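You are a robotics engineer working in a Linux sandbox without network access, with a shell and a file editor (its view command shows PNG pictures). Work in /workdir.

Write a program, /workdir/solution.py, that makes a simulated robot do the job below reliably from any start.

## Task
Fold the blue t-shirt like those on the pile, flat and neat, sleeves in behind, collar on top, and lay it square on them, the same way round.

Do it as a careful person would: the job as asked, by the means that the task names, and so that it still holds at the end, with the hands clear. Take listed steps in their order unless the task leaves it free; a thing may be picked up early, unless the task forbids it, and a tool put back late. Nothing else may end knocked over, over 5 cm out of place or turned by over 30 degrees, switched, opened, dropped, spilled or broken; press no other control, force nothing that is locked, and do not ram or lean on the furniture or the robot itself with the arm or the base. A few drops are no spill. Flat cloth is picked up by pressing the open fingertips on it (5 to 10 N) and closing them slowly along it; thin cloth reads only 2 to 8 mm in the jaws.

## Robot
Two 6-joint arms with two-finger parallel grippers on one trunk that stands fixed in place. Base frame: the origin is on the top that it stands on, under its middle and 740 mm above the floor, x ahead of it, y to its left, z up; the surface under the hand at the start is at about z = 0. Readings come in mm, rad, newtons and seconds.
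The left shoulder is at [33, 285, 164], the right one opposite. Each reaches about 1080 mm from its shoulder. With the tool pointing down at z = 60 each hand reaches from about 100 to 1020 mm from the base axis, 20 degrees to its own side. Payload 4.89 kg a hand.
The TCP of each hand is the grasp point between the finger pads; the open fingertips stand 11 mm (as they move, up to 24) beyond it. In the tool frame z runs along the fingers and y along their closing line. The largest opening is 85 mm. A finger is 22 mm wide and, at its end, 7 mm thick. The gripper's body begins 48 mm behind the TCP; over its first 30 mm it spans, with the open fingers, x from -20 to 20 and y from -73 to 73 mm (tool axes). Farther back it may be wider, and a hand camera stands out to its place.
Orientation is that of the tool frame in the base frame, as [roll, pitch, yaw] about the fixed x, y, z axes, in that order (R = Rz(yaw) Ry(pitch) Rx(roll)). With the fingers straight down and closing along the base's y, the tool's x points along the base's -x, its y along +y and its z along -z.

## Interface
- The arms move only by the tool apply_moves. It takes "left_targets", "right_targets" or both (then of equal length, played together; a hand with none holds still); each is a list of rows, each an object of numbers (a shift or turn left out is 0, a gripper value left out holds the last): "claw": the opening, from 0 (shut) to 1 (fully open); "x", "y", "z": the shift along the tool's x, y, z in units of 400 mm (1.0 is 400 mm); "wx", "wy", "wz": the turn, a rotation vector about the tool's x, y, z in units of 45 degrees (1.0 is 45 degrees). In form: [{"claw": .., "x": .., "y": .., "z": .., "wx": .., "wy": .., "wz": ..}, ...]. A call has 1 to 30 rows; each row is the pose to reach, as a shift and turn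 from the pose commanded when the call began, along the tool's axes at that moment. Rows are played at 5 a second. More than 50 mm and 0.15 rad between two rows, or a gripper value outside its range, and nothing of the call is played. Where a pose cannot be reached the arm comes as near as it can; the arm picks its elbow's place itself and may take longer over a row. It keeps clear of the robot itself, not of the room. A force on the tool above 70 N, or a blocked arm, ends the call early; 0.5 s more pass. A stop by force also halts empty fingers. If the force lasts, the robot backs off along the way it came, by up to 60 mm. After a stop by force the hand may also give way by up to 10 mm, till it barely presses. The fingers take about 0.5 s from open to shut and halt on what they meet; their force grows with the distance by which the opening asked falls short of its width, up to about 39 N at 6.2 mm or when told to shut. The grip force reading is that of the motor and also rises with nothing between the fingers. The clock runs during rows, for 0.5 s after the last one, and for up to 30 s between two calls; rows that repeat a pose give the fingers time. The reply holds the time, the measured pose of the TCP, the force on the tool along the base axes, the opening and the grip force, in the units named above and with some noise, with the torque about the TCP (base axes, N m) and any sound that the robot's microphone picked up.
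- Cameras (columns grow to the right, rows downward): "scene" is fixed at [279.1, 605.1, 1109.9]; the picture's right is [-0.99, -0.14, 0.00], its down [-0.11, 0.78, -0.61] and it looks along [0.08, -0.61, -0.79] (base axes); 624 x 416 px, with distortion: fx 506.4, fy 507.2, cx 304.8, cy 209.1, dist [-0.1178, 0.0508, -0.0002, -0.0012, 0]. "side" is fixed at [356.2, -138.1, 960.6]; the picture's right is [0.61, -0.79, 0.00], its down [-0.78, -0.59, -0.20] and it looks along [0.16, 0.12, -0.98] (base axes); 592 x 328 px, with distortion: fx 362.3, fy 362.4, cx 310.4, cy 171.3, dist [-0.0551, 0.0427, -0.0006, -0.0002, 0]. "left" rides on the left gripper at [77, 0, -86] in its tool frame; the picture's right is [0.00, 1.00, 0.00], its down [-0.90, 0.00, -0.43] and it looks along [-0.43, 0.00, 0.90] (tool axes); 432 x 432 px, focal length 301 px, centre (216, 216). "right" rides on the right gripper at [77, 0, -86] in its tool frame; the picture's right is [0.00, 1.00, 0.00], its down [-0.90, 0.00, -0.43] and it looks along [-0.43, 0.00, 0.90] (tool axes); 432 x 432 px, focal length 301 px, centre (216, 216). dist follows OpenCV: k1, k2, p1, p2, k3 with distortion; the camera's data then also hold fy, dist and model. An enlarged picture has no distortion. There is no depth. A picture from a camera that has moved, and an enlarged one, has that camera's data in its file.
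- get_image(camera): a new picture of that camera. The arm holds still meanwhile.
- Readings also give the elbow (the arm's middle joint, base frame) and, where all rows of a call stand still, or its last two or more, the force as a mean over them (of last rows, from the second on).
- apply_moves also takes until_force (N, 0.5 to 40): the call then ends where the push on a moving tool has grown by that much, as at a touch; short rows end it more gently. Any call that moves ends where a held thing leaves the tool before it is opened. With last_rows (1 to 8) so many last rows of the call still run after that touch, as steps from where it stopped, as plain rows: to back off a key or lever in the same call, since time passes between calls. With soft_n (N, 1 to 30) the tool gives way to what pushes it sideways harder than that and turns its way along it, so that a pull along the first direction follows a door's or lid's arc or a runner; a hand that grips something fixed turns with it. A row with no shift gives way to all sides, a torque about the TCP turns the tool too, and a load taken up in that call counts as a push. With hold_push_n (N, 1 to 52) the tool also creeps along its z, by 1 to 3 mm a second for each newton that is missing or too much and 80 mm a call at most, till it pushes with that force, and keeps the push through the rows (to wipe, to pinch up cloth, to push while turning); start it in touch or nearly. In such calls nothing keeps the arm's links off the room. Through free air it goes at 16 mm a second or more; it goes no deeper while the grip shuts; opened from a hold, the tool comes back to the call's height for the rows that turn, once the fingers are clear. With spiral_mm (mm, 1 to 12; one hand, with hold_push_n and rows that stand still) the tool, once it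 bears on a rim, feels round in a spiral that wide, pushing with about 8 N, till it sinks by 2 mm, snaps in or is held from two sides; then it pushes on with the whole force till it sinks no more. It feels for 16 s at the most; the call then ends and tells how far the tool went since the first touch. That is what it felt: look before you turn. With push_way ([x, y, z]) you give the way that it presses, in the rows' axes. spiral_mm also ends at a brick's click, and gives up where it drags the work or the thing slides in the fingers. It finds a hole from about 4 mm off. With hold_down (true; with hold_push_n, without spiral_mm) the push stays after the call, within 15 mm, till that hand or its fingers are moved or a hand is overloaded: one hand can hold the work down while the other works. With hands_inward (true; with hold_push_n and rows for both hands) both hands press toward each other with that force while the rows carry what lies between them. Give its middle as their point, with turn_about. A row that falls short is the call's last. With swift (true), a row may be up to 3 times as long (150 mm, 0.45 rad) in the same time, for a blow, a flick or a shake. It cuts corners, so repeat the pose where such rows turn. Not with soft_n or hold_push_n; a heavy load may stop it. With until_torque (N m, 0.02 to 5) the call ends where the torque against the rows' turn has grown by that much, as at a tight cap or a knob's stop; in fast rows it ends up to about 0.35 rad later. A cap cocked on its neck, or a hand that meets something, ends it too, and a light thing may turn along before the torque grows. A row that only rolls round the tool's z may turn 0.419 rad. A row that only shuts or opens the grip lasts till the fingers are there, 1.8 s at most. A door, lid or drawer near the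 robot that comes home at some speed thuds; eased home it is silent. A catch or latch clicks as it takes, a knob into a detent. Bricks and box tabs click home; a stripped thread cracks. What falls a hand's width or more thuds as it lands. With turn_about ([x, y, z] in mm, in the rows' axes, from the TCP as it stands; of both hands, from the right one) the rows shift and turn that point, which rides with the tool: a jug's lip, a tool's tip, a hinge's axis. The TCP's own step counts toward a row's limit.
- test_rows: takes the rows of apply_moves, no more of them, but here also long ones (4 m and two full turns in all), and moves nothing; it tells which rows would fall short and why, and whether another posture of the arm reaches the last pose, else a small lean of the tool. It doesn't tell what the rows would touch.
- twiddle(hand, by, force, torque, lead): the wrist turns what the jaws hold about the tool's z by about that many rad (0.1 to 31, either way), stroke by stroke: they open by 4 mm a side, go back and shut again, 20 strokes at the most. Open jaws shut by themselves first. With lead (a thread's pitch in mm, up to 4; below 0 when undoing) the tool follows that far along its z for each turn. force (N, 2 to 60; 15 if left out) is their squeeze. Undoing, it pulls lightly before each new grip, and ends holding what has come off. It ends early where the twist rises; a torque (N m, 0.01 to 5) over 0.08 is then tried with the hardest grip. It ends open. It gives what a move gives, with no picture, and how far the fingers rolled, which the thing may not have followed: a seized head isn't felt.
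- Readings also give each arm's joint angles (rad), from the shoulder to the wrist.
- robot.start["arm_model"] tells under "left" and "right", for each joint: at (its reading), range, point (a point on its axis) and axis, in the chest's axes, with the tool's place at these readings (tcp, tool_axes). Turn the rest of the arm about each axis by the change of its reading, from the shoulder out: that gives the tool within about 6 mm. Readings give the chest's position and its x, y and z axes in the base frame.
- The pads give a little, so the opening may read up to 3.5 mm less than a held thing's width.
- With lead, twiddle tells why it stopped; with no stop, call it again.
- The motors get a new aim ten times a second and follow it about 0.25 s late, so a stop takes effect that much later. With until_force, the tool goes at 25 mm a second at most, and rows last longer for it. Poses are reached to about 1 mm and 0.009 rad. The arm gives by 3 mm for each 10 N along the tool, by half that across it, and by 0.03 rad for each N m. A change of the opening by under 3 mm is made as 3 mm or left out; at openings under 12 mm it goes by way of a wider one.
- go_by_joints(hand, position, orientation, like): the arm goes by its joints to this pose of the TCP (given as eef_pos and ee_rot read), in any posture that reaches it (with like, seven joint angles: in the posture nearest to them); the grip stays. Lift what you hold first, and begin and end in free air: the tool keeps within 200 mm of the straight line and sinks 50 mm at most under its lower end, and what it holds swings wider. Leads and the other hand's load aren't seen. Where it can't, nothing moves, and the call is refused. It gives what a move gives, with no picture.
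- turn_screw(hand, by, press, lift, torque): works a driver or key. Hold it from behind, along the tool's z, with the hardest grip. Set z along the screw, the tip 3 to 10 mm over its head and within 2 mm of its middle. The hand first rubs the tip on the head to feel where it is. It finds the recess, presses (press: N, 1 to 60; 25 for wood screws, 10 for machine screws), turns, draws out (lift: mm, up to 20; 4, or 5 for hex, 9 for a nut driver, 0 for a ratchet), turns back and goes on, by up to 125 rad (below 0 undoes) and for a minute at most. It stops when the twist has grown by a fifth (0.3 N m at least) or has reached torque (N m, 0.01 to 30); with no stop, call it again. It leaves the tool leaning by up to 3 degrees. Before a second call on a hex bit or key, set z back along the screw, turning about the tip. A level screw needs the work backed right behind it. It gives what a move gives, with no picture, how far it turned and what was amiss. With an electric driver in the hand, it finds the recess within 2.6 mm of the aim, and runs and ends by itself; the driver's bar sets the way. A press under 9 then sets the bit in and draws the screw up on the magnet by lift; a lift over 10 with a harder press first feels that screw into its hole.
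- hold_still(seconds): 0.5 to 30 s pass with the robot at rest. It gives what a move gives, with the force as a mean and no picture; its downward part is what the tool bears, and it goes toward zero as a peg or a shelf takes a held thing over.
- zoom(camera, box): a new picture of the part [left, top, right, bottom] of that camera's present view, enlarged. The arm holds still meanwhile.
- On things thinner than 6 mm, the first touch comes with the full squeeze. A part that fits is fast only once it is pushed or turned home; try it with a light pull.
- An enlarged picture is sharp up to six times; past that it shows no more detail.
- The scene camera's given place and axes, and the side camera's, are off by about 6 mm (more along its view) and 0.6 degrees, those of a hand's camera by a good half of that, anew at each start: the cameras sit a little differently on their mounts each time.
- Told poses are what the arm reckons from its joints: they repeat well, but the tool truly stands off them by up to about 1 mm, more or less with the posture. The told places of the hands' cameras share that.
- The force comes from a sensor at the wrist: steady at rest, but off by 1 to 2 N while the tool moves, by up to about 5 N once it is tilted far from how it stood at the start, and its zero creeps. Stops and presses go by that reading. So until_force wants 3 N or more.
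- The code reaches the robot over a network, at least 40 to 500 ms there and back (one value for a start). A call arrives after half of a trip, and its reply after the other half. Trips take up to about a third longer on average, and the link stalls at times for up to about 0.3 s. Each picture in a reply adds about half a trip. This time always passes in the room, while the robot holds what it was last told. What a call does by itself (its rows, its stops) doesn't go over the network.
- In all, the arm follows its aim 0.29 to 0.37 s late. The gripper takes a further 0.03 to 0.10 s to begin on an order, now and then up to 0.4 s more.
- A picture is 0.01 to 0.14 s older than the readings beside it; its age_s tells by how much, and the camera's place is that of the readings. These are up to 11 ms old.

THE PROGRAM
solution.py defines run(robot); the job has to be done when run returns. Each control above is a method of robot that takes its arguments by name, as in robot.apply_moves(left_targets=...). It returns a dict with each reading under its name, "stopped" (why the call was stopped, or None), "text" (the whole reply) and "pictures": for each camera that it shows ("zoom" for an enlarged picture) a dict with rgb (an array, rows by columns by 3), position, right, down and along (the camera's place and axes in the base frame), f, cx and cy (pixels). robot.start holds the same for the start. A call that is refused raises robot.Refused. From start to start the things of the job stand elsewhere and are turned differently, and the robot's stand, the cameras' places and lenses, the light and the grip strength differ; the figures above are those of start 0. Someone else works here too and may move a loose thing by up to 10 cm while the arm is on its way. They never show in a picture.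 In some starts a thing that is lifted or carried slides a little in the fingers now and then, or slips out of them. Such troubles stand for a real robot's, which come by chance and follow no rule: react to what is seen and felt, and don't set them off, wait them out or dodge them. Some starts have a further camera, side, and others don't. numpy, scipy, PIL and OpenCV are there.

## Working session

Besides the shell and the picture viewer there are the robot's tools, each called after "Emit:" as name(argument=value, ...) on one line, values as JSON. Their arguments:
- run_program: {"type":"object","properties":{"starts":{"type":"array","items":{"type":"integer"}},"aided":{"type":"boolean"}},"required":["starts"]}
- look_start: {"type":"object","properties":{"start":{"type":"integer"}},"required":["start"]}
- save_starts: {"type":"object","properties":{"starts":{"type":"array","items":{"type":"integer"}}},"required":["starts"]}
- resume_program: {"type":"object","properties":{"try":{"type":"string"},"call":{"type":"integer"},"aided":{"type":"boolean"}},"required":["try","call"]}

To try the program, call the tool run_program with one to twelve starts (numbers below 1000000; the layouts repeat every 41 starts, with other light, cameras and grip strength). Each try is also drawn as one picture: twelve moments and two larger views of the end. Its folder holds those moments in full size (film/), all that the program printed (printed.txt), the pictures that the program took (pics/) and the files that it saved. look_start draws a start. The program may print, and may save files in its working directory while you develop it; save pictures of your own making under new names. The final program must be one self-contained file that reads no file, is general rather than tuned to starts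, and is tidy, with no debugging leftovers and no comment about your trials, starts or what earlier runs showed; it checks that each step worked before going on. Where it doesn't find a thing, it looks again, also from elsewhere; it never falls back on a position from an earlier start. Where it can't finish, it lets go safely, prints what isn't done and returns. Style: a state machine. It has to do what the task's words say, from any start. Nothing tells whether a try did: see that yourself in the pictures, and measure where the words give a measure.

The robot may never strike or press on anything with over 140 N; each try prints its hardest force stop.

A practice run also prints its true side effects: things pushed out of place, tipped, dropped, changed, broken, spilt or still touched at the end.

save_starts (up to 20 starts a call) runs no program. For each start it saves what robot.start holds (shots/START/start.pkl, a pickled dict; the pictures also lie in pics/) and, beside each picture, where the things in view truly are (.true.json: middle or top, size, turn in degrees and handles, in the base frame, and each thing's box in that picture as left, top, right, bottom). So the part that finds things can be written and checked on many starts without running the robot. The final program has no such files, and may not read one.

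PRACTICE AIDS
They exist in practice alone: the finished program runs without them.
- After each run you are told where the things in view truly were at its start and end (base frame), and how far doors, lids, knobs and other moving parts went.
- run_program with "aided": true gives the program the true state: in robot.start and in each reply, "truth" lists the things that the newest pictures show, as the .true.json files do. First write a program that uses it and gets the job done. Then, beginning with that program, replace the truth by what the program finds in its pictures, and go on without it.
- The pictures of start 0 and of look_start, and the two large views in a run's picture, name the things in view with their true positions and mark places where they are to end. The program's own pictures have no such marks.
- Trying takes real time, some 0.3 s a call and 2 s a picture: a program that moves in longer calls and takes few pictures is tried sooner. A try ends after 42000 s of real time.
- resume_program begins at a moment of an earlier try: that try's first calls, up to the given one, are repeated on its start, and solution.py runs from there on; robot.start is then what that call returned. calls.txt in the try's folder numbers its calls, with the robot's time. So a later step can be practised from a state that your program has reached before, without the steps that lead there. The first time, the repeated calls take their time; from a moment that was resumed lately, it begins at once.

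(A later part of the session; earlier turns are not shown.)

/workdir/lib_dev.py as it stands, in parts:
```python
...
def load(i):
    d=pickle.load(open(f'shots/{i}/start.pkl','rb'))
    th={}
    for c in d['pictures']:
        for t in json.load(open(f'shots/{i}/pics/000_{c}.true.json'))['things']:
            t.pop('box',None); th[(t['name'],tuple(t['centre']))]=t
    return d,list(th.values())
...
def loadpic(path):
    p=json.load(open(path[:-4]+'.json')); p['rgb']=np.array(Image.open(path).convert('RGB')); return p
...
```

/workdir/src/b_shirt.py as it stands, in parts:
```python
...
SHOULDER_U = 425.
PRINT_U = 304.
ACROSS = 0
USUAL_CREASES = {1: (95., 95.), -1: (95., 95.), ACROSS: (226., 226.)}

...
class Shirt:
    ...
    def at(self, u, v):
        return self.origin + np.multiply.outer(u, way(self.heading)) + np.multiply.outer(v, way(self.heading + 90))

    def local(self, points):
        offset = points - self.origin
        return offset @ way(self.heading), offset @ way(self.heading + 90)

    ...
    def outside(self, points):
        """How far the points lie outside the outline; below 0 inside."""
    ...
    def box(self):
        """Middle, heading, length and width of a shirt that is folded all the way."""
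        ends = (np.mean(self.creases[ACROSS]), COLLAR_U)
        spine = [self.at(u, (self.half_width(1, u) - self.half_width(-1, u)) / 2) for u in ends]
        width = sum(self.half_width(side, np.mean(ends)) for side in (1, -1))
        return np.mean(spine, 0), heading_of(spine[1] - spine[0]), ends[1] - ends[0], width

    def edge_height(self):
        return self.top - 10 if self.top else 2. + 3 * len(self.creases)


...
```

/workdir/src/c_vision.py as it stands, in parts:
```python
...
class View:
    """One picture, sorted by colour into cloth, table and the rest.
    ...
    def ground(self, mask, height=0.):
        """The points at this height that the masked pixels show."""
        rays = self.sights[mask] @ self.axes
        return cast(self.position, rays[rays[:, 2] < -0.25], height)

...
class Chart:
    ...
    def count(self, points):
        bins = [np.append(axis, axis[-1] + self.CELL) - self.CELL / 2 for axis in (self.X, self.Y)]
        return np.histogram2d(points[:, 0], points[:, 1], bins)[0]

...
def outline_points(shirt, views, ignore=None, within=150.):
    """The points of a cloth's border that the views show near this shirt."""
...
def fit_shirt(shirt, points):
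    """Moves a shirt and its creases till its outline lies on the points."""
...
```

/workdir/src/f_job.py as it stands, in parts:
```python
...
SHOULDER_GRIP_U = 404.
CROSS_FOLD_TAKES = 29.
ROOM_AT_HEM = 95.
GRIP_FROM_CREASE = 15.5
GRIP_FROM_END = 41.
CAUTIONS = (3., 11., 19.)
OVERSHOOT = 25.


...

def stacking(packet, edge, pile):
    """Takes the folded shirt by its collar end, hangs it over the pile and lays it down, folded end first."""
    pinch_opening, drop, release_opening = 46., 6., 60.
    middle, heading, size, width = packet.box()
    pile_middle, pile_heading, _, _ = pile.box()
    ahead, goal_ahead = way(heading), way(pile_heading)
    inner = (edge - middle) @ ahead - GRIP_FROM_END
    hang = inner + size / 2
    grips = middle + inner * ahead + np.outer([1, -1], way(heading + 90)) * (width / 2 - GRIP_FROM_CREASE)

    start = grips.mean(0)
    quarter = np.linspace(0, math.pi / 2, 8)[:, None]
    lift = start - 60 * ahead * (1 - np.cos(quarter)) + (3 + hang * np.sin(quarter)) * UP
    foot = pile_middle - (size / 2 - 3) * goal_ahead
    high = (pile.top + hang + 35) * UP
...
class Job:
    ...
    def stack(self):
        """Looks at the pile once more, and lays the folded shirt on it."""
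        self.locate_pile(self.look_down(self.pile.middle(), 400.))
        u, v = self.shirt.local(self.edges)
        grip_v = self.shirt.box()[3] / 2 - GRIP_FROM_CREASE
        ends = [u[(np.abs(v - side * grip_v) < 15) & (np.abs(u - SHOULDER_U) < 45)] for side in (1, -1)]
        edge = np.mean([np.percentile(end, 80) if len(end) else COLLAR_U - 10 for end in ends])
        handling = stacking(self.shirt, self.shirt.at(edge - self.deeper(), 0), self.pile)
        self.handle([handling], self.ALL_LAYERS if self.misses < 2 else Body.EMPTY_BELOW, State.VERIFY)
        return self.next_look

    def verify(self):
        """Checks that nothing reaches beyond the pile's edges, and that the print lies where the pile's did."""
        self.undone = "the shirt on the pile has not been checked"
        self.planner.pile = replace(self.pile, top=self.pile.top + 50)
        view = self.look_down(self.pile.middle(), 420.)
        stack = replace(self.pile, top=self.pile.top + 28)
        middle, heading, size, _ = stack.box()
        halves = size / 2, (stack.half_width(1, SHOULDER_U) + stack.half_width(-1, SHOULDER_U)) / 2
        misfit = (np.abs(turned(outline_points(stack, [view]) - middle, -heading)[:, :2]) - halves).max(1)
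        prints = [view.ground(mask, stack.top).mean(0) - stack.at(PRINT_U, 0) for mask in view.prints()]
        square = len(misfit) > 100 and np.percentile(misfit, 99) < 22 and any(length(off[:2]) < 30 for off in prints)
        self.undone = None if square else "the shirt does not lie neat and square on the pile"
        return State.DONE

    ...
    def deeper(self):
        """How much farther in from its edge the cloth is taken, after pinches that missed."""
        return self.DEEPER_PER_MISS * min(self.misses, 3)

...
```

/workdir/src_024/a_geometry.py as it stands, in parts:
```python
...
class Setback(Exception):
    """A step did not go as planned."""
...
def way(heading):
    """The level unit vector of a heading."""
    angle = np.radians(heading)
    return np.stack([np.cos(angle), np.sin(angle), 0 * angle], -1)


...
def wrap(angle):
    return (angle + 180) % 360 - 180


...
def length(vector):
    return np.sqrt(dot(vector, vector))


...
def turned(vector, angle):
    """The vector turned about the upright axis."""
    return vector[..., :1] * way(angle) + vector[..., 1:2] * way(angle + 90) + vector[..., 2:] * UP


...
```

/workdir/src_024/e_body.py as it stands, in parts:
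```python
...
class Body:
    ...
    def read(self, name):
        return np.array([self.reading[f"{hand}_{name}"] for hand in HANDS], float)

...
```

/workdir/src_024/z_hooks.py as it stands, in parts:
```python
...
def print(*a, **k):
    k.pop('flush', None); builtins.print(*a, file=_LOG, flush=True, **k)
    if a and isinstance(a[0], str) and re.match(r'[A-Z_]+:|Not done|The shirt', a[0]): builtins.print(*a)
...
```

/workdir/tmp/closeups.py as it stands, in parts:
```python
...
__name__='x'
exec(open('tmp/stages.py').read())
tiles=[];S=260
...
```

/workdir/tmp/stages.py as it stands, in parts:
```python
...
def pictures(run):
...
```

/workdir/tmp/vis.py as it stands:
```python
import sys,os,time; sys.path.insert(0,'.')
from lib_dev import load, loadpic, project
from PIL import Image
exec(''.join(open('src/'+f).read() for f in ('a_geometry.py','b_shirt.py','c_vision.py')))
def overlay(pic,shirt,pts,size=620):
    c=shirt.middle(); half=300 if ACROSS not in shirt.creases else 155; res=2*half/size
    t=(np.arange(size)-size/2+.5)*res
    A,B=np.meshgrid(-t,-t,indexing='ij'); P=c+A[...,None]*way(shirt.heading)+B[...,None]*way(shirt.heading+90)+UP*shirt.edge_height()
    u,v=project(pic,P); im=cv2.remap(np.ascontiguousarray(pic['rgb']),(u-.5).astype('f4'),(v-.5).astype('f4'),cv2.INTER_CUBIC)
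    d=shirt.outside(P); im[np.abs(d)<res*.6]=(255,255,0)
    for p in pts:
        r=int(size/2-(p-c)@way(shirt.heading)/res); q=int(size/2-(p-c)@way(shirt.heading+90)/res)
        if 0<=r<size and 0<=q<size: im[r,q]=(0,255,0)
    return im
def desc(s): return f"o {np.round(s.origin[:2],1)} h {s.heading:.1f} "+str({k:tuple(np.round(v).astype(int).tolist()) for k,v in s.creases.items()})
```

View /workdir/tmp/m1.png

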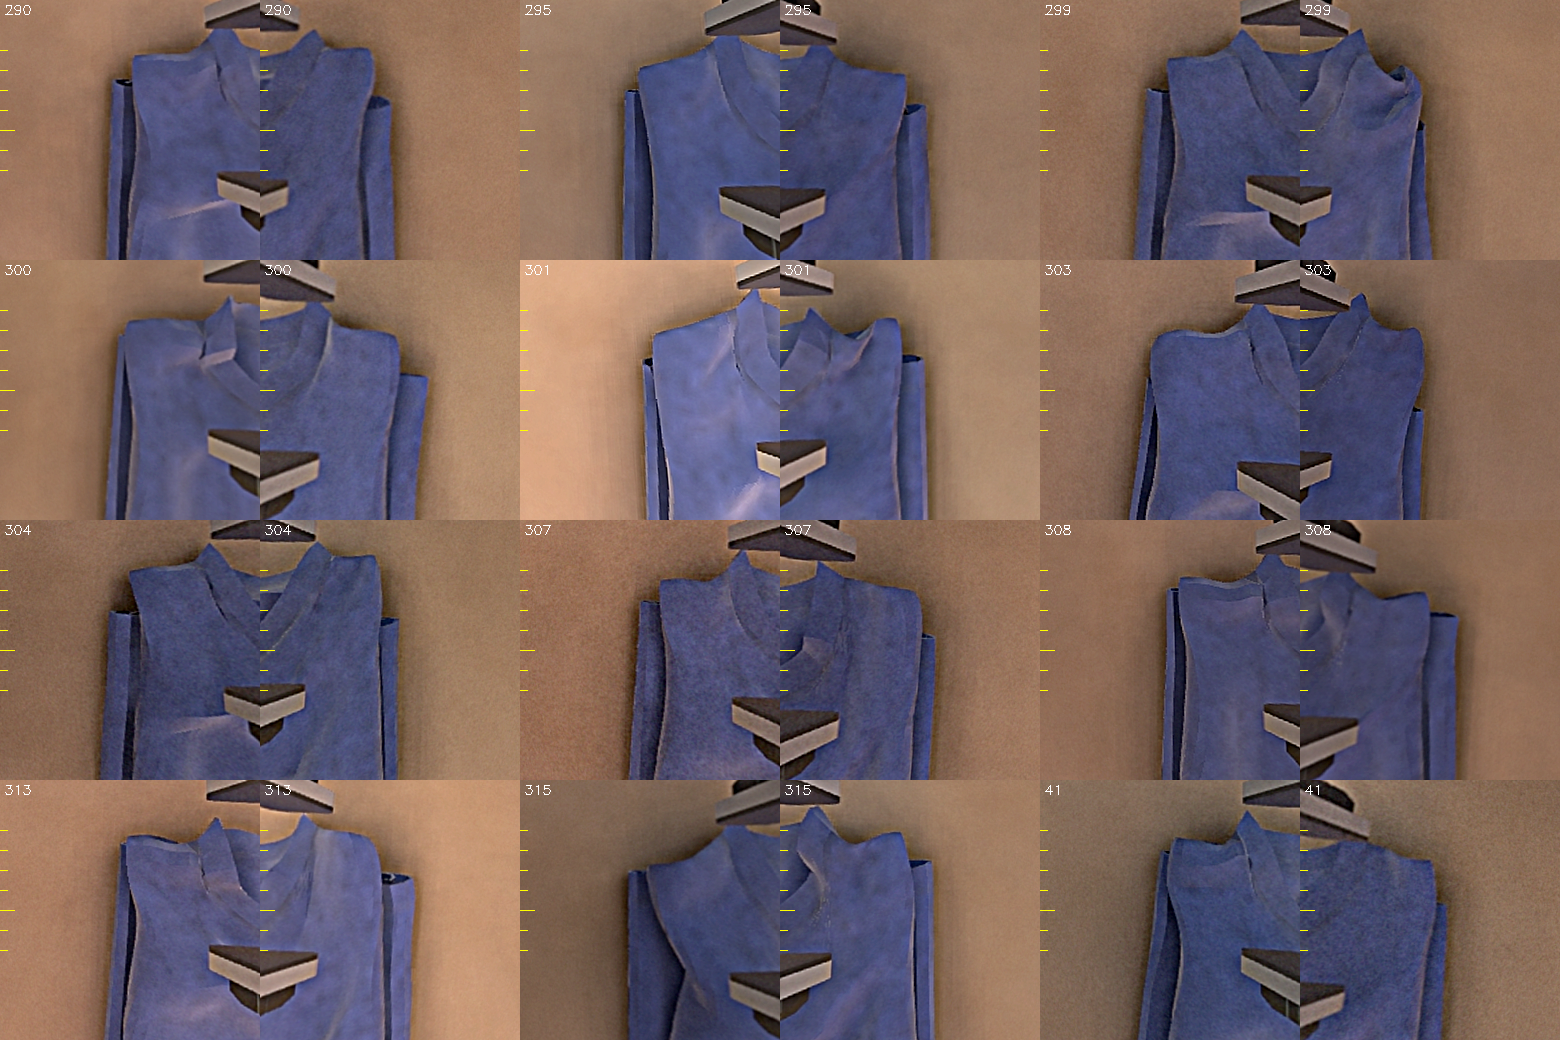

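```bash
cd /workdir && export OMP_NUM_THREADS=1 && cp -r src src_025 && cat > tmp/vfit.py <<'EOF'
import sys
A=sys.argv[1:]
__name__='x'
exec(open('tmp/stages.py').read())
for run in sorted(r for a in A for r in glob.glob('runs/'+a)):
    L=pictures(run); piles=[s for st,f,s in L if s is not None and s.top]; fs=[f for st,f,s in L if st=='verify']
    if not fs: continue
    view=View(loadpic(fs[-1])); stack=replace(piles[-1],top=piles[-1].top+28)
    pts=outline_points(stack,[view]); fit=fit_shirt(stack,pts); d=fit.outside(pts); u,v=fit.local(pts)
    low=u<380
    print(run[5:].ljust(14),np.percentile(np.abs(d),[90,98]).round(1),np.percentile(np.abs(d[low]),[90,98,100]).round(1),np.round(fit.box()[2:]), np.round(fit.box()[0]-stack.box()[0])[:2], round(wrap(fit.box()[1]-stack.box()[1]),1))
EOF
python3 tmp/vfit.py '023_*' '024_*' '025_*'
```

```text
023_start207   [2.8 4.3] [2.1 3.  5.8] [223. 195.] [-4.  3.] 0.0
023_start209   [2.4 4.2] [2.  2.7 4.2] [231. 195.] [1. 3.] 0.8
023_start212   [2.5 4.1] [1.8 2.4 3.3] [219. 195.] [ 4. -3.] 2.7
023_start224   [3.3 6.6] [1.4 1.9 3. ] [220. 196.] [-2.  4.] 0.6
023_start227   [2.4 3.4] [2.1 2.8 3.9] [227. 191.] [-4.  4.] 1.4
023_start228   [2.6 5.2] [1.6 2.3 4.1] [226. 196.] [0. 4.] -2.5
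023_start229   [2.6 4.2] [2.2 3.3 4.1] [216. 194.] [-2. -1.] -0.8
023_start230   [2.8 7.3] [2.2 7.  9.1] [225. 204.] [-2. -4.] 3.6
023_start232   [2.5 5.9] [1.7 2.5 3.1] [222. 191.] [ 2. -1.] 1.3
023_start233   [2.2 4.4] [1.6 2.1 3.1] [221. 191.] [-4. -4.] -1.5
023_start237   [2.6 7.6] [1.7 2.5 3.9] [224. 198.] [-2.  2.] -2.9
023_start240   [2.5 5.3] [1.8 2.3 3.7] [219. 191.] [1. 5.] 0.3
024_start0     [3.2 6. ] [2.  3.5 6.1] [225. 200.] [-4. -1.] -0.4
024_start207   [2.8 5.4] [2.3 3.5 5.1] [217. 190.] [-2. -1.] 3.5
024_start212   [2.8 5.9] [1.8 2.6 4.3] [214. 192.] [11. -1.] -2.9
024_start216   [3.3 8.6] [1.7 2.2 3.2] [221. 196.] [-0. -2.] -0.4
024_start224   [2.9 4.6] [2.2 3.1 4.6] [218. 188.] [3. 1.] 2.8
024_start227   [2.5 3.8] [2.3 2.9 4. ] [225. 194.] [-6.  5.] -0.7
024_start23    [12.8 23.2] [15.2 25.6 29.9] [231. 183.] [-7. -1.] -12.7
024_start230   [2.8 6.8] [1.6 2.3 3.7] [216. 190.] [ 1. -2.] 1.3
024_start235   [3.3 7. ] [2.3 3.1 4.5] [222. 186.] [-4.  9.] -1.6
024_start237   [2.5 4.3] [2.5 4.1 6.9] [227. 198.] [-3.  1.] -2.6
024_start35    [3.4 7.2] [2.8 3.5 4.3] [218. 200.] [-4. -1.] 3.1
025_start290   [2.4 6.8] [1.2 2.1 3.8] [219. 184.] [-2.  5.] -0.7
025_start295   [2.3 4.2] [1.6 2.3 4.1] [228. 189.] [-4. -1.] 0.8
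025_start299   [ 4.5 16.9] [ 6.5 20.1 24.5] [234. 186.] [-8.  1.] -0.1
025_start300   [1.8 3.6] [1.3 1.7 2.4] [233. 191.] [-4. -5.] 1.4
025_start301   [1.7 3.4] [1.4 1.8 2.5] [226. 182.] [-3. -0.] 0.5
025_start303   [18.9 29.2] [22.8 32.  39.1] [213. 214.] [-4. 16.] -17.6
025_start304   [2.4 7.5] [1.6 2.2 3.8] [220. 189.] [ 2. -3.] 0.5
025_start307   [2.8 5.5] [2.1 5.6 7.8] [230. 193.] [ 2. -9.] 2.3
025_start308   [2.2 5. ] [1.5 2.1 3.3] [221. 184.] [-7.  2.] 0.1
025_start313   [2.7 5. ] [1.7 2.8 4.2] [218. 183.] [0. 2.] -0.4
025_start315   [2.8 6.8] [1.8 2.5 3.8] [226. 194.] [ 2. -1.] 0.0
025_start41    [2.2 3.9] [1.8 2.4 3.2] [223. 188.] [-6.  3.] -1.2
```

```bash
cd /workdir && cat src/d_planning.py; cat build.sh; cat tmp/mock2.py
```

```text
# ---------------------------------------------------------------- planning

class Arm:
    """One arm with its elbow up, as capsules, for many poses at once."""
    # Base, shoulder, upper arm, elbow, forearm, three wrist links, knuckles, camera and two fingers,
    # and the wider berth that the arms give each other.
    RADII = np.array([60., 60, 50, 55, 40, 40, 39, 39, 16, 16, 10, 10])
    BERTHS = RADII + [16, 28, 12, 27, 26, 26, 0, 0, 0, 9, 0, 0]
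    WRIST, TOOL = 100., 242.

    def __init__(self, start, hand):
        model = start["arm_model"][hand]
        self.base, shoulder, _, elbow, wrist, mid_wrist, _ = np.array(model["point"]) + start["chest position"]
        self.side = -1. if hand == "left" else 1.
        normal = unit(shoulder - self.base)
        self.offsets = [(point - self.base) @ normal for point in (shoulder, elbow, mid_wrist)]
        self.upper, self.fore = (length(np.cross(link, normal)) for link in (elbow - shoulder, wrist - elbow))
        self.shortest = math.sqrt(self.upper ** 2 + self.fore ** 2
                                  + 2 * self.upper * self.fore * math.cos(model["range"][3][1]))
        self.twist_limit = model["range"][6][1]

    def solve(self, poses, opening=FULL_OPENING):
        """The capsules along a path of poses, and the margins to the arm's limits, the last joint's last."""
        tcp, axes = tool_frames(poses)
        x, y, z = axes[..., 0], axes[..., 1], axes[..., 2]
        out_shoulder, out_elbow, out_wrist = self.offsets
        flange = tcp - self.TOOL * z
        level = (flange - self.base)[..., :2]
        bearing = np.arctan2(level[..., 1], level[..., 0]) - self.side * np.arcsin(np.minimum(out_wrist / length(level), 1))
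        normal = self.side * way(np.degrees(bearing) + 90)
        bent = np.cross(z, normal) * self.side
        ahead = unit(bent)
        mid_wrist = flange - self.WRIST * ahead
        span = mid_wrist - self.base - out_wrist * normal
        reach = length(span)
        along = (reach ** 2 + self.upper ** 2 - self.fore ** 2) / (2 * reach)
        aside = np.sqrt(np.maximum(self.upper ** 2 - along ** 2, 0))
        knee = self.base + unit(span) * along[..., None] + np.cross(unit(span), normal) * self.side * aside[..., None]
        twist = np.unwrap(np.arctan2(dot(np.cross(ahead, x), z), -dot(ahead, x)), axis=-1)

        base = np.broadcast_to(self.base, tcp.shape)
        shoulder, elbow = base + out_shoulder * normal, knee + out_elbow * normal
        wrist = base + span + out_elbow * normal
        jaw = np.reshape(opening, (-1, 1)) * y
        knuckle = 50 * y + 0.2 * jaw
        links = [(base - 110 * UP, base + 25 * UP), (base + 38 * normal, base + 147 * normal),
                 (shoulder, knee + out_shoulder * normal), (elbow + 20 * normal, elbow + 150 * normal), (elbow, wrist),
                 (wrist, mid_wrist - 34 * normal), (mid_wrist - 28 * ahead, flange), (flange - 32 * z, tcp - 110 * z),
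                 (tcp - 63 * z - knuckle, tcp - 63 * z + knuckle), (tcp + 82 * x - 100 * z, tcp - 45 * x - 123 * z)]
        links += [(tcp - 45 * z + sign * 0.8 * knuckle, tcp + 14 * z + sign * jaw / 2) for sign in (1, -1)]
        margins = [self.upper + self.fore - 8 - reach, reach - self.shortest - 40, length(level) - out_wrist - 25,
                   (length(bent) - 0.4) * 200, (self.twist_limit - 0.03 - np.abs(twist)) * 200]
        return np.stack([np.stack(link, -2) for link in links], -3), np.stack(margins, -1)


@dataclass
class Plan:
    path: np.ndarray
    cost: float
    margin: float
    senses: np.ndarray = None


class Planner:
    """Bends wished-for paths till the arms can follow them, clear of each other and of the room."""
    MAST = np.array([[(-3., 0, 80), (-210, 0, 900)], [(-70, 0, 78), (48, 0, 78)], [(0, 0, 0), (0, 0, 20)]]), [31., 32., 45.]
    PARKED = np.array([[330., 480., 330., 0., 0., 90.], [330., -480., 330., 0., 0., 90.]])
    LEANS = ((0., 0.), (0., 35.), (-25., 0.), (25., 0.), (0., -25.))
    SLACK = 10.
    WALL_GAPS = np.array([35., 35, 35, 20, 20, 10, 10, 10, 10])

    def __init__(self, start):
        self.arms = [Arm(start, hand) for hand in HANDS]
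        self.wall = None
        self.pile = None

    def height_over_things(self, points):
        """The distance of the points from the table and from the pile."""
        if self.pile is None:
            return points[..., 2]
        aside, above = self.pile.outside(points), points[..., 2] - self.pile.top
        from_pile = np.hypot(np.maximum(aside, 0), np.maximum(above, 0)) + np.minimum(np.maximum(aside, above), 0)
        return np.minimum(points[..., 2], from_pile)

    def margins(self, path, opening=FULL_OPENING, lowest=None, load=None, caution=3.):
        """All that must stay above 0, per stance.

        lowest is the fingertips' least distance from table and pile, load the length of cloth that
        hangs from them, and caution a further gap to the robot's own parts and limits.
        """
        radii, berths, own, room, arms = Arm.RADII, Arm.BERTHS, [], [], []
        for k, arm in enumerate(self.arms):
            links, limits = arm.solve(path[..., k, :], opening)
            arms.append(links)
            own += [limits, link_gaps(links[..., 5:, :, :], radii[5:], links[..., :3, :, :], radii[:3] + 28),
                    link_gaps(links[..., 2:, :, :], radii[2:], *self.MAST)]
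            room.append(self.height_over_things(links[..., 1:10, :, :]).min(-1) - radii[1:10] - 10)
            if self.wall is not None:
                room.append(self.wall[1] - (links[..., 3:, :, :] @ self.wall[0]).max(-1) - radii[3:] - self.WALL_GAPS)
        own.append(link_gaps(arms[0], berths, arms[1], berths))
        tips = path[..., :3]
        if lowest is not None:
            room.append(self.height_over_things(tips) - lowest)
        if load is not None:
            hooks = np.stack([tips[..., 0, :], tips.mean(-2), tips[..., 1, :]], -2)
            cloth = np.stack([hooks, hooks - load * UP], -2), [25.] * 3
            room += [link_gaps(*cloth, links[..., :3, :, :], radii[:3]) for links in arms] + [link_gaps(*cloth, *self.MAST)]
        return np.concatenate([np.concatenate(own, -1) - caution] + room, -1)

    def bend(self, wished, give, sway=0., lean=(0., 0.), tied=(), **limits):
        """The path nearest to the wished one that keeps all margins.

        give is the leeway of each number of the path, sway that of both hands together: shift and turn.
        The search begins with the hands rolled and pitched by lean. In the tied rows a hand's roll is kept alike.
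        """
        rows = len(wished)
        leeway = np.hstack([np.broadcast_to(give, wished.shape).reshape(rows, 12), np.broadcast_to(sway, (rows, 4))])
        free = np.flatnonzero(leeway.max(0))
        leeway = np.maximum(leeway[:, free], 1e-3)
        steps = np.diff(np.eye(rows), axis=0)
        stiffness = np.diag(leeway.ravel() ** -2.) + 8 * np.kron(steps.T @ steps, np.diag(leeway.max(0) ** -2.))
        ties = np.eye(rows)[list(tied)]
        stiffness += np.kron((ties - ties[:1]).T @ (ties - ties[:1]), np.diag(np.isin(free, (3, 9)) / 8.))

        def bent(changes):
            full = np.zeros(changes.shape[:-1] + (16,))
            full[..., free] = changes
            path = wished + full[..., :12].reshape(full.shape[:-1] + (2, 6))
            middle = path[..., :3].mean(-2, keepdims=True)
            path[..., :3] = middle + full[..., None, 12:15] + turned(path[..., :3] - middle, full[..., 15:])
            path[..., 5] += full[..., 15:]
            return path

        def cost(changes, margins):
            return changes.ravel() @ stiffness @ changes.ravel() + (np.maximum(self.SLACK - margins, 0) ** 2).sum()

        first = np.zeros((2, 6))
        first[:, 3:5] = lean
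        changes = np.append(first, np.zeros(4))[free] * (leeway > 1)
        margins = self.margins(bent(changes), **limits)
        for _ in range(25):
            lack = np.maximum(self.SLACK - margins, 0)
            if not lack.any():
                break
            slopes = (self.margins(bent(changes + 0.2 * np.eye(len(free))[:, None]), **limits) - margins) / 0.2 * (lack > 0)
            curvature = stiffness + block_diag(*np.einsum("irk,jrk->rij", slopes, slopes))
            pull = np.einsum("irk,rk->ri", slopes, lack).ravel() - stiffness @ changes.ravel()
            trials = changes + np.linalg.solve(curvature, pull).reshape(changes.shape) * np.reshape([1, .5, .2, .05], (-1, 1, 1))
            before = cost(changes, margins)
            best = min(zip(trials, self.margins(bent(trials), **limits)), key=lambda trial: cost(*trial))
            if cost(*best) < before:
                changes, margins = best
            if cost(changes, margins) > 0.99 * before:
                break
        return Plan(bent(changes), cost(changes, margins), margins.min())

    def route(self, start, goal, opening):
        """A path through free air, direct or with one hand or both drawn back on the way."""
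        goal = goal.copy()
        shares = np.linspace(0, 1, 24)
        for k, arm in enumerate(self.arms):
            ends = [np.append(goal[k, :5], start[k, 5] + wrap(goal[k, 5] - start[k, 5]) + turn) for turn in (0, -360, 360)]
            goal[k] = max(ends, key=lambda end: min(arm.solve(sample(np.array([start[k], end]), shares))[1][-1, -1], 0))
        lowest = min(45., self.height_over_things(np.array([start, goal])[..., :3]).min() - self.SLACK)
        limits = dict(opening=opening, lowest=lowest)
        allowed = np.minimum(self.margins(np.array([start]), **limits), self.margins(np.array([goal]), **limits)).clip(None, 0)
        plans = []
        for aside in ([], [0], [1], [0, 1]):
            middle = (start + goal) / 2
            middle[:, 2] += np.minimum(0.3 * length(goal[:, :2] - start[:, :2]), np.maximum(260 - middle[:, 2], 0))
            middle[aside, :5] = self.PARKED[aside, :5]
            legs = np.abs(np.diff([start, middle, goal], axis=0))
            count = int(max(length(legs[..., :3]).max() / 45, legs[..., 3:].max() / 7, 2)) + 1
            wished = sample(np.array([start, middle, goal]), np.linspace(0, 2, 2 * count + 1))
            give = np.tile([120., 120., 80., 20., 20., 30.], (len(wished), 2, 1))
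            give[[0, -1]] = 0
            plan = self.bend(wished, give, **limits)
            finer = sample(plan.path, np.linspace(0, 2 * count, 4 * count + 1))
            plans.append(replace(plan, margin=(self.margins(finer, **limits) - allowed).min()))
            if plans[-1].margin > -1:
                break
        best = max(plans, key=lambda plan: plan.margin)
        if best.margin < -self.SLACK:
            raise Setback("no free way for the arms")
        return best.path

    def viewpoint(self, point, height, present, hands=(0, 1), headings=VIEW_HEADINGS, leeway=15.):
        """A stance with one hand's camera looking straight down from over the point, and that hand."""
        options = []
        for k, heading in itertools.product(hands, headings):
            wished, give = self.PARKED.copy(), np.tile([80., 80., 60., 20., 20., 30.], (2, 1))
            angles = np.array([CAMERA_TILT, 0., heading])
            camera = point + height * UP - 0.11 * height * way(heading + 90)
            wished[k] = np.append(camera - tool_axes(angles) @ CAMERA_FROM_TIPS, angles)
            give[k] = leeway, leeway, 15, 3, 3, 15
            plan = self.bend(wished[None], give, lowest=60.)
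            effort = length(point - self.arms[k].base) / 200 + abs(wrap(heading - present[k, 5])) / 120
            options.append((plan.cost + effort, plan, k))
        _, plan, k = min(options, key=lambda option: option[0])
        if plan.margin < 0:
            raise Setback("no place to look from")
        return plan.path[0], k

    def handling(self, tracks, give, sway, tied, **limits):
        """The best way for the two hands to follow two tracks, each with its heading toward the cloth's edge."""
        choices = []
        for order, senses in itertools.product(([0, 1], [1, 0]), itertools.product((1, -1), repeat=2)):
            wished, senses = tracks[:, order].copy(), np.array(senses)
            wished[..., 4] *= senses
            wished[..., 5] += 90 - 90 * senses
            lack = np.maximum(self.SLACK - self.margins(wished, **limits), 0)
            choices.append(((lack ** 2).sum(), wished, senses))
        choices.sort(key=lambda choice: choice[0])
        plans = []
        for lean in self.LEANS:
            plans += [replace(self.bend(wished, give, sway, np.outer(senses, lean), tied, **limits), senses=senses)
                      for _, wished, senses in choices[:4]]
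            best = min(plans, key=lambda plan: (plan.margin < 0, plan.cost))
            if best.margin >= 0 and best.cost < 120:
                break
        return best

#!/bin/bash
# build.sh [dev] [extra files]: assembles solution.py
cd /workdir
cat src/a_*.py src/b_*.py src/c_*.py src/d_*.py src/e_*.py src/f_*.py > solution.py
if [ "$1" = dev ]; then shift; cat src/z_hooks.py "$@" >> solution.py; fi
python3 -c "import ast;ast.parse(open('solution.py').read())" && wc -l solution.py
"""Kinematic mock with synthetic pictures: python3 tmp/mock2.py start..."""
import sys
ARGS=sys.argv[1:]
__name__='x'
exec(open('tmp/tp.py').read())
VARIANT=dict(release=1)
class Mock:
    class Refused(Exception): pass
    def __init__(s,i):
        d,s.P,s.shirt,s.pile=layout(i); s.start=d; s.cur={k:v for k,v in d.items() if k!='pictures'}; s.calls=0; s.rows=0; s.on_pile=None; s.worst=(99,'')
    def apply_moves(s,**kw):
        s.calls+=1; path=[]
        for h in HANDS:
            p=np.array(s.cur[h+'_eef_pos']); R=Rotation.from_euler('xyz',s.cur[h+'_ee_rot']); rows=kw[h+'_targets']; assert 1<=len(rows)<=30
            W=[(p,R)]+[(p+R.apply([r[k]*400 for k in 'xyz']),R*Rotation.from_rotvec([r['w'+k]*math.pi/4 for k in 'xyz'])) for r in rows]
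            for a,b in zip(W,W[1:]):
                assert np.linalg.norm(a[0]-b[0])<=50 and (a[1].inv()*b[1]).magnitude()<=.15,('step',np.linalg.norm(a[0]-b[0]),(a[1].inv()*b[1]).magnitude())
            path.append([np.append(q+24*Q.as_matrix()[:,2],Rotation.from_matrix(Q.as_matrix()@TOOL_DOWN.T).as_euler('xyz',degrees=True)) for q,Q in W])
            s.cur[h+'_eef_pos']=list(W[-1][0]); s.cur[h+'_ee_rot']=list(W[-1][1].as_euler('xyz')); s.cur[h+'_opening']=max(rows[-1]['claw']*85,4)
        s.rows+=len(rows)
        m=s.P.margins(np.array(path).transpose(1,0,2),np.array([rows[0]['claw']]+[r['claw'] for r in rows])*85)[1:]; r,c=np.unravel_index(m.argmin(),m.shape)
        if m.min()<s.worst[0]: s.worst=(round(m.min()),labels(s.P)[c],s.calls)
        return dict(s.cur,stopped=None,text='')
    def hold_still(s,seconds): return dict(s.cur,stopped=None,text='')
    def test_rows(s,**kw): return dict(text='every row is in reach')
    def get_image(s,camera):
        s.calls+=1
        pic=dict(s.start['pictures'][camera])
        if camera in HANDS:
            p=np.array(s.cur[camera+'_eef_pos']); R=Rotation.from_euler('xyz',s.cur[camera+'_ee_rot'])
            pic.update(position=p+R.apply([77,0,-86]),right=R.apply([0,1,0]),down=R.apply([-.902,0,-.431]),along=R.apply([-.431,0,.902]))
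        v=View(pic,np.array([3,-4,5,.3,-.4,.5])); v.rays=v.sights@v.axes; v.slopes=v.sights; rgb=np.zeros(pic['rgb'].shape,np.uint8); rgb[:]=(160,115,88)
        for sh,z in ((s.shirt,5.),(s.pile,54.)):
            if sh is None: continue
            P=v.position+v.rays*(z-v.position[2])/np.minimum(v.rays[...,2:],-.05)
            rgb[sh.outside(P)<0]=(62,64,135)
            if ACROSS in sh.creases:
                P=v.position+v.rays*(z+8-v.position[2])/np.minimum(v.rays[...,2:],-.05)
                a,b=sh.local(P); rgb[((a-302)/22)**2+(b/45)**2<1]=(235,225,225)
        if camera in HANDS: rgb[(v.slopes[...,1]>.15)&(np.abs(v.slopes[...,0])>.36)]=(40,36,36)
        pic['rgb']=rgb
        return dict(s.cur,pictures={camera:pic})
H=Job.handle
def handle(job,h,*a):
    t0=time.time(); ok=h=H(job,h,*a); m=job.body.robot; c=dict(m.shirt.creases)
    if ok:
        if h.load: m.shirt=None
        elif len(c)==2: m.shirt=replace(shirt_folded(*PACKET),heading=m.shirt.heading+180,origin=h.tracks[-4,:,:3].mean(0)*(1,1,0)+414*way(m.shirt.heading),creases={1:(94,94),-1:(94,94),0:(235,235)})
        else: c[int(np.sign(m.shirt.local(h.tracks[1,0,:3])[1]))]=(93.,93.); m.shirt=replace(m.shirt,creases=c,origin=m.shirt.origin+way(h.tracks[2,0,5])*((h.tracks[2:-3,0,:3]-h.tracks[2,0,:3])@way(h.tracks[2,0,5])).max())
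    return ok
Job.handle=handle
EA=Job.easiest
def easiest(job,hs,c):
    t0=time.time(); h,p=r=EA(job,hs,c); pull=round(((h.tracks[2:-3,0,:3]-h.tracks[2,0,:3])@way(h.tracks[2,0,5])).max()) if not h.load else 0; a=p.path[2:-3]
    if pull>5 or p.cost>100 or np.abs(a[0,:,3]).max()>5: print('    ',len(job.shirt.creases),'option',[x is h for x in hs].index(True),'pull',pull,f'cost {p.cost:.0f}+{h.burden:.0f} m {p.margin:.0f} r0',a[0,:,3].round(),f'{time.time()-t0:.0f}s')
    return r
Job.easiest=easiest
for i in ([int(a) for a in ARGS] or range(41)):
    m=Mock(i); t0=time.time(); j=Job(m); j.run()
    print(i,'calls',m.calls,'rows',m.rows,'worst',m.worst,j.body.mounts.get('left',np.zeros(1)).round(1),j.body.mounts.get('right',np.zeros(1)).round(1),'top',j.pile and round(j.pile.top,1),'end',[round(float(j.planner.height_over_things(a.solve(j.body.stance()[None,k])[0][0,1]).min()-60)) for k,a in enumerate(j.planner.arms)],f'{time.time()-t0:.0f}s',flush=True)
```

```bash
cd /workdir && export OMP_NUM_THREADS=1 && python3 - <<'EOF'
p='src/f_job.py'; s=open(p).read()
def rep(a,b):
    global s
    assert s.count(a)==1,a
    s=s.replace(a,b)
rep("CROSS_FOLD_TAKES = 29.","CROSS_FOLD_TAKES = 22.")
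rep("GRIP_FROM_END = 41.\n","GRIP_FROM_END = 41.\nGRIP_FROM_HEM = 25.\nDEEPEST_GRIP = 64.\n")
rep('''def stacking(packet, edge, pile):
    """Takes the folded shirt by its collar end, hangs it over the pile and lays it down, folded end first."""
    pinch_opening, drop, release_opening = 46., 6., 60.
''','''def stacking(packet, edge, depth, pile):
    """Takes the folded shirt by its collar end, hangs it over the pile and lays it down, folded end first.

    The jaws gather the cloth from the edge to that depth.
    """
    pinch_opening, drop, release_opening = depth + 5, 6., depth + 19
''')
rep("inner = (edge - middle) @ ahead - GRIP_FROM_END","inner = (edge - middle) @ ahead - depth")
rep('''        handling = stacking(self.shirt, self.shirt.at(edge - self.deeper(), 0), self.pile)
''','''        depth = max(GRIP_FROM_END, edge - self.shirt.hidden_hem() + GRIP_FROM_HEM) + self.deeper()
        handling = stacking(self.shirt, self.shirt.at(edge, 0), min(depth, DEEPEST_GRIP), self.pile)
''')
rep('''"""Looks at the pile once more, and lays the folded shirt on it."""''','''"""Looks at the pile once more, and lays the folded shirt on it, held by its shoulders and its hem."""''')
rep('''        """Checks that nothing reaches beyond the pile's edges, and that the print lies where the pile's did."""''',
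'''        """Checks that the outline is neat and keeps to the pile's edges, and that the print lies where the pile's did."""''')
rep('''        misfit = (np.abs(turned(outline_points(stack, [view]) - middle, -heading)[:, :2]) - halves).max(1)
        prints = [view.ground(mask, stack.top).mean(0) - stack.at(PRINT_U, 0) for mask in view.prints()]
        square = len(misfit) > 100 and np.percentile(misfit, 99) < 22 and any(length(off[:2]) < 30 for off in prints)
        self.undone = None if square else "the shirt does not lie neat and square on the pile"
''','''        edges = outline_points(stack, [view])
        if len(edges) < 100:
            raise Setback("the pile is not in sight")
        neat = np.percentile(np.abs(fit_shirt(stack, edges).outside(edges)), 98) < 13
        square = np.percentile((np.abs(turned(edges - middle, -heading)[:, :2]) - halves).max(1), 99) < 22
        prints = [view.ground(mask, stack.top).mean(0) - stack.at(PRINT_U, 0) for mask in view.prints()]
        right_way = any(length(off[:2]) < 32 for off in prints)
        self.undone = None if neat and square and right_way else "the shirt does not lie neat and square on the pile"
''')
open(p,'w').write(s)
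p='src/b_shirt.py'; s=open(p).read()
rep('''    def edge_height(self):''','''    def hidden_hem(self):
        """The least u that the hem reaches beneath a shirt that is folded all the way."""
        return 2 * min(self.creases[ACROSS]) - LOST_IN_FOLDING

    def edge_height(self):''')
rep("PRINT_U = 304.\n","PRINT_U = 304.\nLOST_IN_FOLDING = 33.\n")
open(p,'w').write(s)
EOF
grep -h VARIANT runs/025_*/dev.log | head -3; grep -n "key" src/z_hooks.py; for n in 299 303 300 307; do python3 - <<EOF
import json
d=json.load(open('runs/025_start$n/pics/000_left.json')); print($n,d.get('position'))
EOF
done; head -c 600 runs/025_start303/calls.txt
```

```text
VARIANT {}
VARIANT {}
VARIANT {}
72:    key = int(round(robot.start["left_eef_pos"][0] * 10))
73:    VARIANT.update(choose(key)); print("VARIANT", VARIANT)
299 [518.7, 301.7, 322.9]
303 [452.9, 185.8, 410.9]
300 [517.1, 297.5, 326.9]
307 [428.9, 245.4, 427.9]
1 2.0 s apply_moves
2 2.1 s get_image
3 2.3 s get_image
4 2.4 s get_image
5 2.6 s get_image
6 5.4 s apply_moves
7 6.5 s hold_still
8 6.6 s get_image
9 10.3 s apply_moves
10 11.4 s hold_still
11 11.5 s get_image
12 15.1 s apply_moves
13 16.2 s hold_still
14 16.3 s get_image
15 20.2 s apply_moves
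16 21.3 s hold_still
17 21.4 s get_image
18 24.8 s apply_moves
19 25.9 s hold_still
20 26.0 s get_image
21 28.0 s apply_moves
22 29.1 s hold_still
23 29.2 s get_image
24 34.0 s apply_moves
25 35.1 s hold_still
26 35.2 s get_image
27 40.1 s apply_moves
28 40.2 s test_rows
29 40.3 s get_image
30 40.5 s ge
```

```bash
cd /workdir && export OMP_NUM_THREADS=1 && cp src/y_variant.py src_025/y_variant_faults.py && cat > src/y_variant.py <<'EOF'

def choose(key):
    global CROSS_FOLD_TAKES
    if any(abs(key - k) <= 4 for k in (5957, 5299, 5941, 5059)):
        CROSS_FOLD_TAKES = 31.
    return dict(takes=CROSS_FOLD_TAKES, key=key)
_stacking = stacking
def stacking(packet, edge, depth, pile):
    print("   depth", round(depth, 1), "hem", round(packet.hidden_hem()), "edge", round(packet.local(edge)[0]))
    return _stacking(packet, edge, depth, pile)
EOF
./build.sh && (python3 tmp/mock2.py 0 7 10 19 25 32 | tail -30) && ./build.sh dev src/y_variant.py
```

```text
1245 solution.py
     2 option 0 pull 0 cost 36+0 m 10 r0 [-5. -8.] 2s
The shirt lies folded on the pile.
0 calls 83 rows 481 worst (4, 'Ltwist', 54) [ 2.6 -3.8  8.   0.3 -0.3  0.4] [ 3.3 -4.3  8.   0.3 -0.4  0.4] top 59.0 end [104, 104] 11s
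     0 option 4 pull 70 cost 0+35 m 10 r0 [ 0. -0.] 0s
     2 option 2 pull 120 cost 0+60 m 10 r0 [-0.  0.] 10s
     3 option 0 pull 0 cost 367+0 m 9 r0 [-17. -10.] 8s
The shirt lies folded on the pile.
7 calls 89 rows 479 worst (-13, 'Rwall:fore', 1) [ 3.  -4.3  8.   0.3 -0.4  0.5] [ 2.5 -4.1  8.2  0.3 -0.3  0.5] top 58.8 end [104, 93] 29s
     2 option 0 pull 0 cost 55+0 m 9 r0 [-6. -7.] 2s
     3 option 0 pull 0 cost 129+0 m 9 r0 [-0.  0.] 9s
The shirt lies folded on the pile.
10 calls 83 rows 465 worst (7, 'Ltwist', 53) [ 2.9 -3.9  8.   0.3 -0.4  0.4] [ 3.1 -4.2  8.   0.3 -0.4  0.4] top 59.0 end [104, 84] 17s
     0 option 2 pull 35 cost 145+112 m 5 r0 [ 3. -0.] 32s
     2 option 2 pull 120 cost 86+60 m 8 r0 [-7.  1.] 12s
     3 option 0 pull 0 cost 244+0 m 9 r0 [-15.   3.] 9s
The shirt lies folded on the pile.
19 calls 81 rows 465 worst (-29, 'Rwall:fore', 1) [ 2.8 -4.1  8.   0.3 -0.4  0.4] [ 3.  -4.   8.   0.3 -0.4  0.4] top 59.0 end [104, 37] 70s
     0 option 6 pull 105 cost 0+52 m 11 r0 [0. 0.] 4s
     2 option 1 pull 60 cost 14+30 m 9 r0 [ 0. -2.] 8s
     3 option 0 pull 0 cost 443+0 m 7 r0 [-15.  -7.] 9s
The shirt lies folded on the pile.
25 calls 82 rows 472 worst (-18, 'Rwall:fore', 1) [ 2.9 -3.8  8.   0.3 -0.4  0.4] [ 3.2 -3.8  8.   0.3 -0.4  0.5] top 58.9 end [104, 96] 43s
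     0 option 5 pull 105 cost 26+149 m 10 r0 [4. 0.] 9s
     1 option 0 pull 0 cost 92+0 m 9 r0 [11.  0.] 0s
     2 option 1 pull 60 cost 51+30 m 9 r0 [ 1. -1.] 4s
     3 option 0 pull 0 cost 87+0 m 10 r0 [-10.  10.] 6s
The shirt lies folded on the pile.
32 calls 84 rows 465 worst (3, 'pair:cam-cam', 83) [ 2.8 -3.8  8.   0.3 -0.4  0.5] [ 2.8 -4.   8.   0.3 -0.4  0.5] top 58.8 end [104, 27] 37s
1345 solution.py
```

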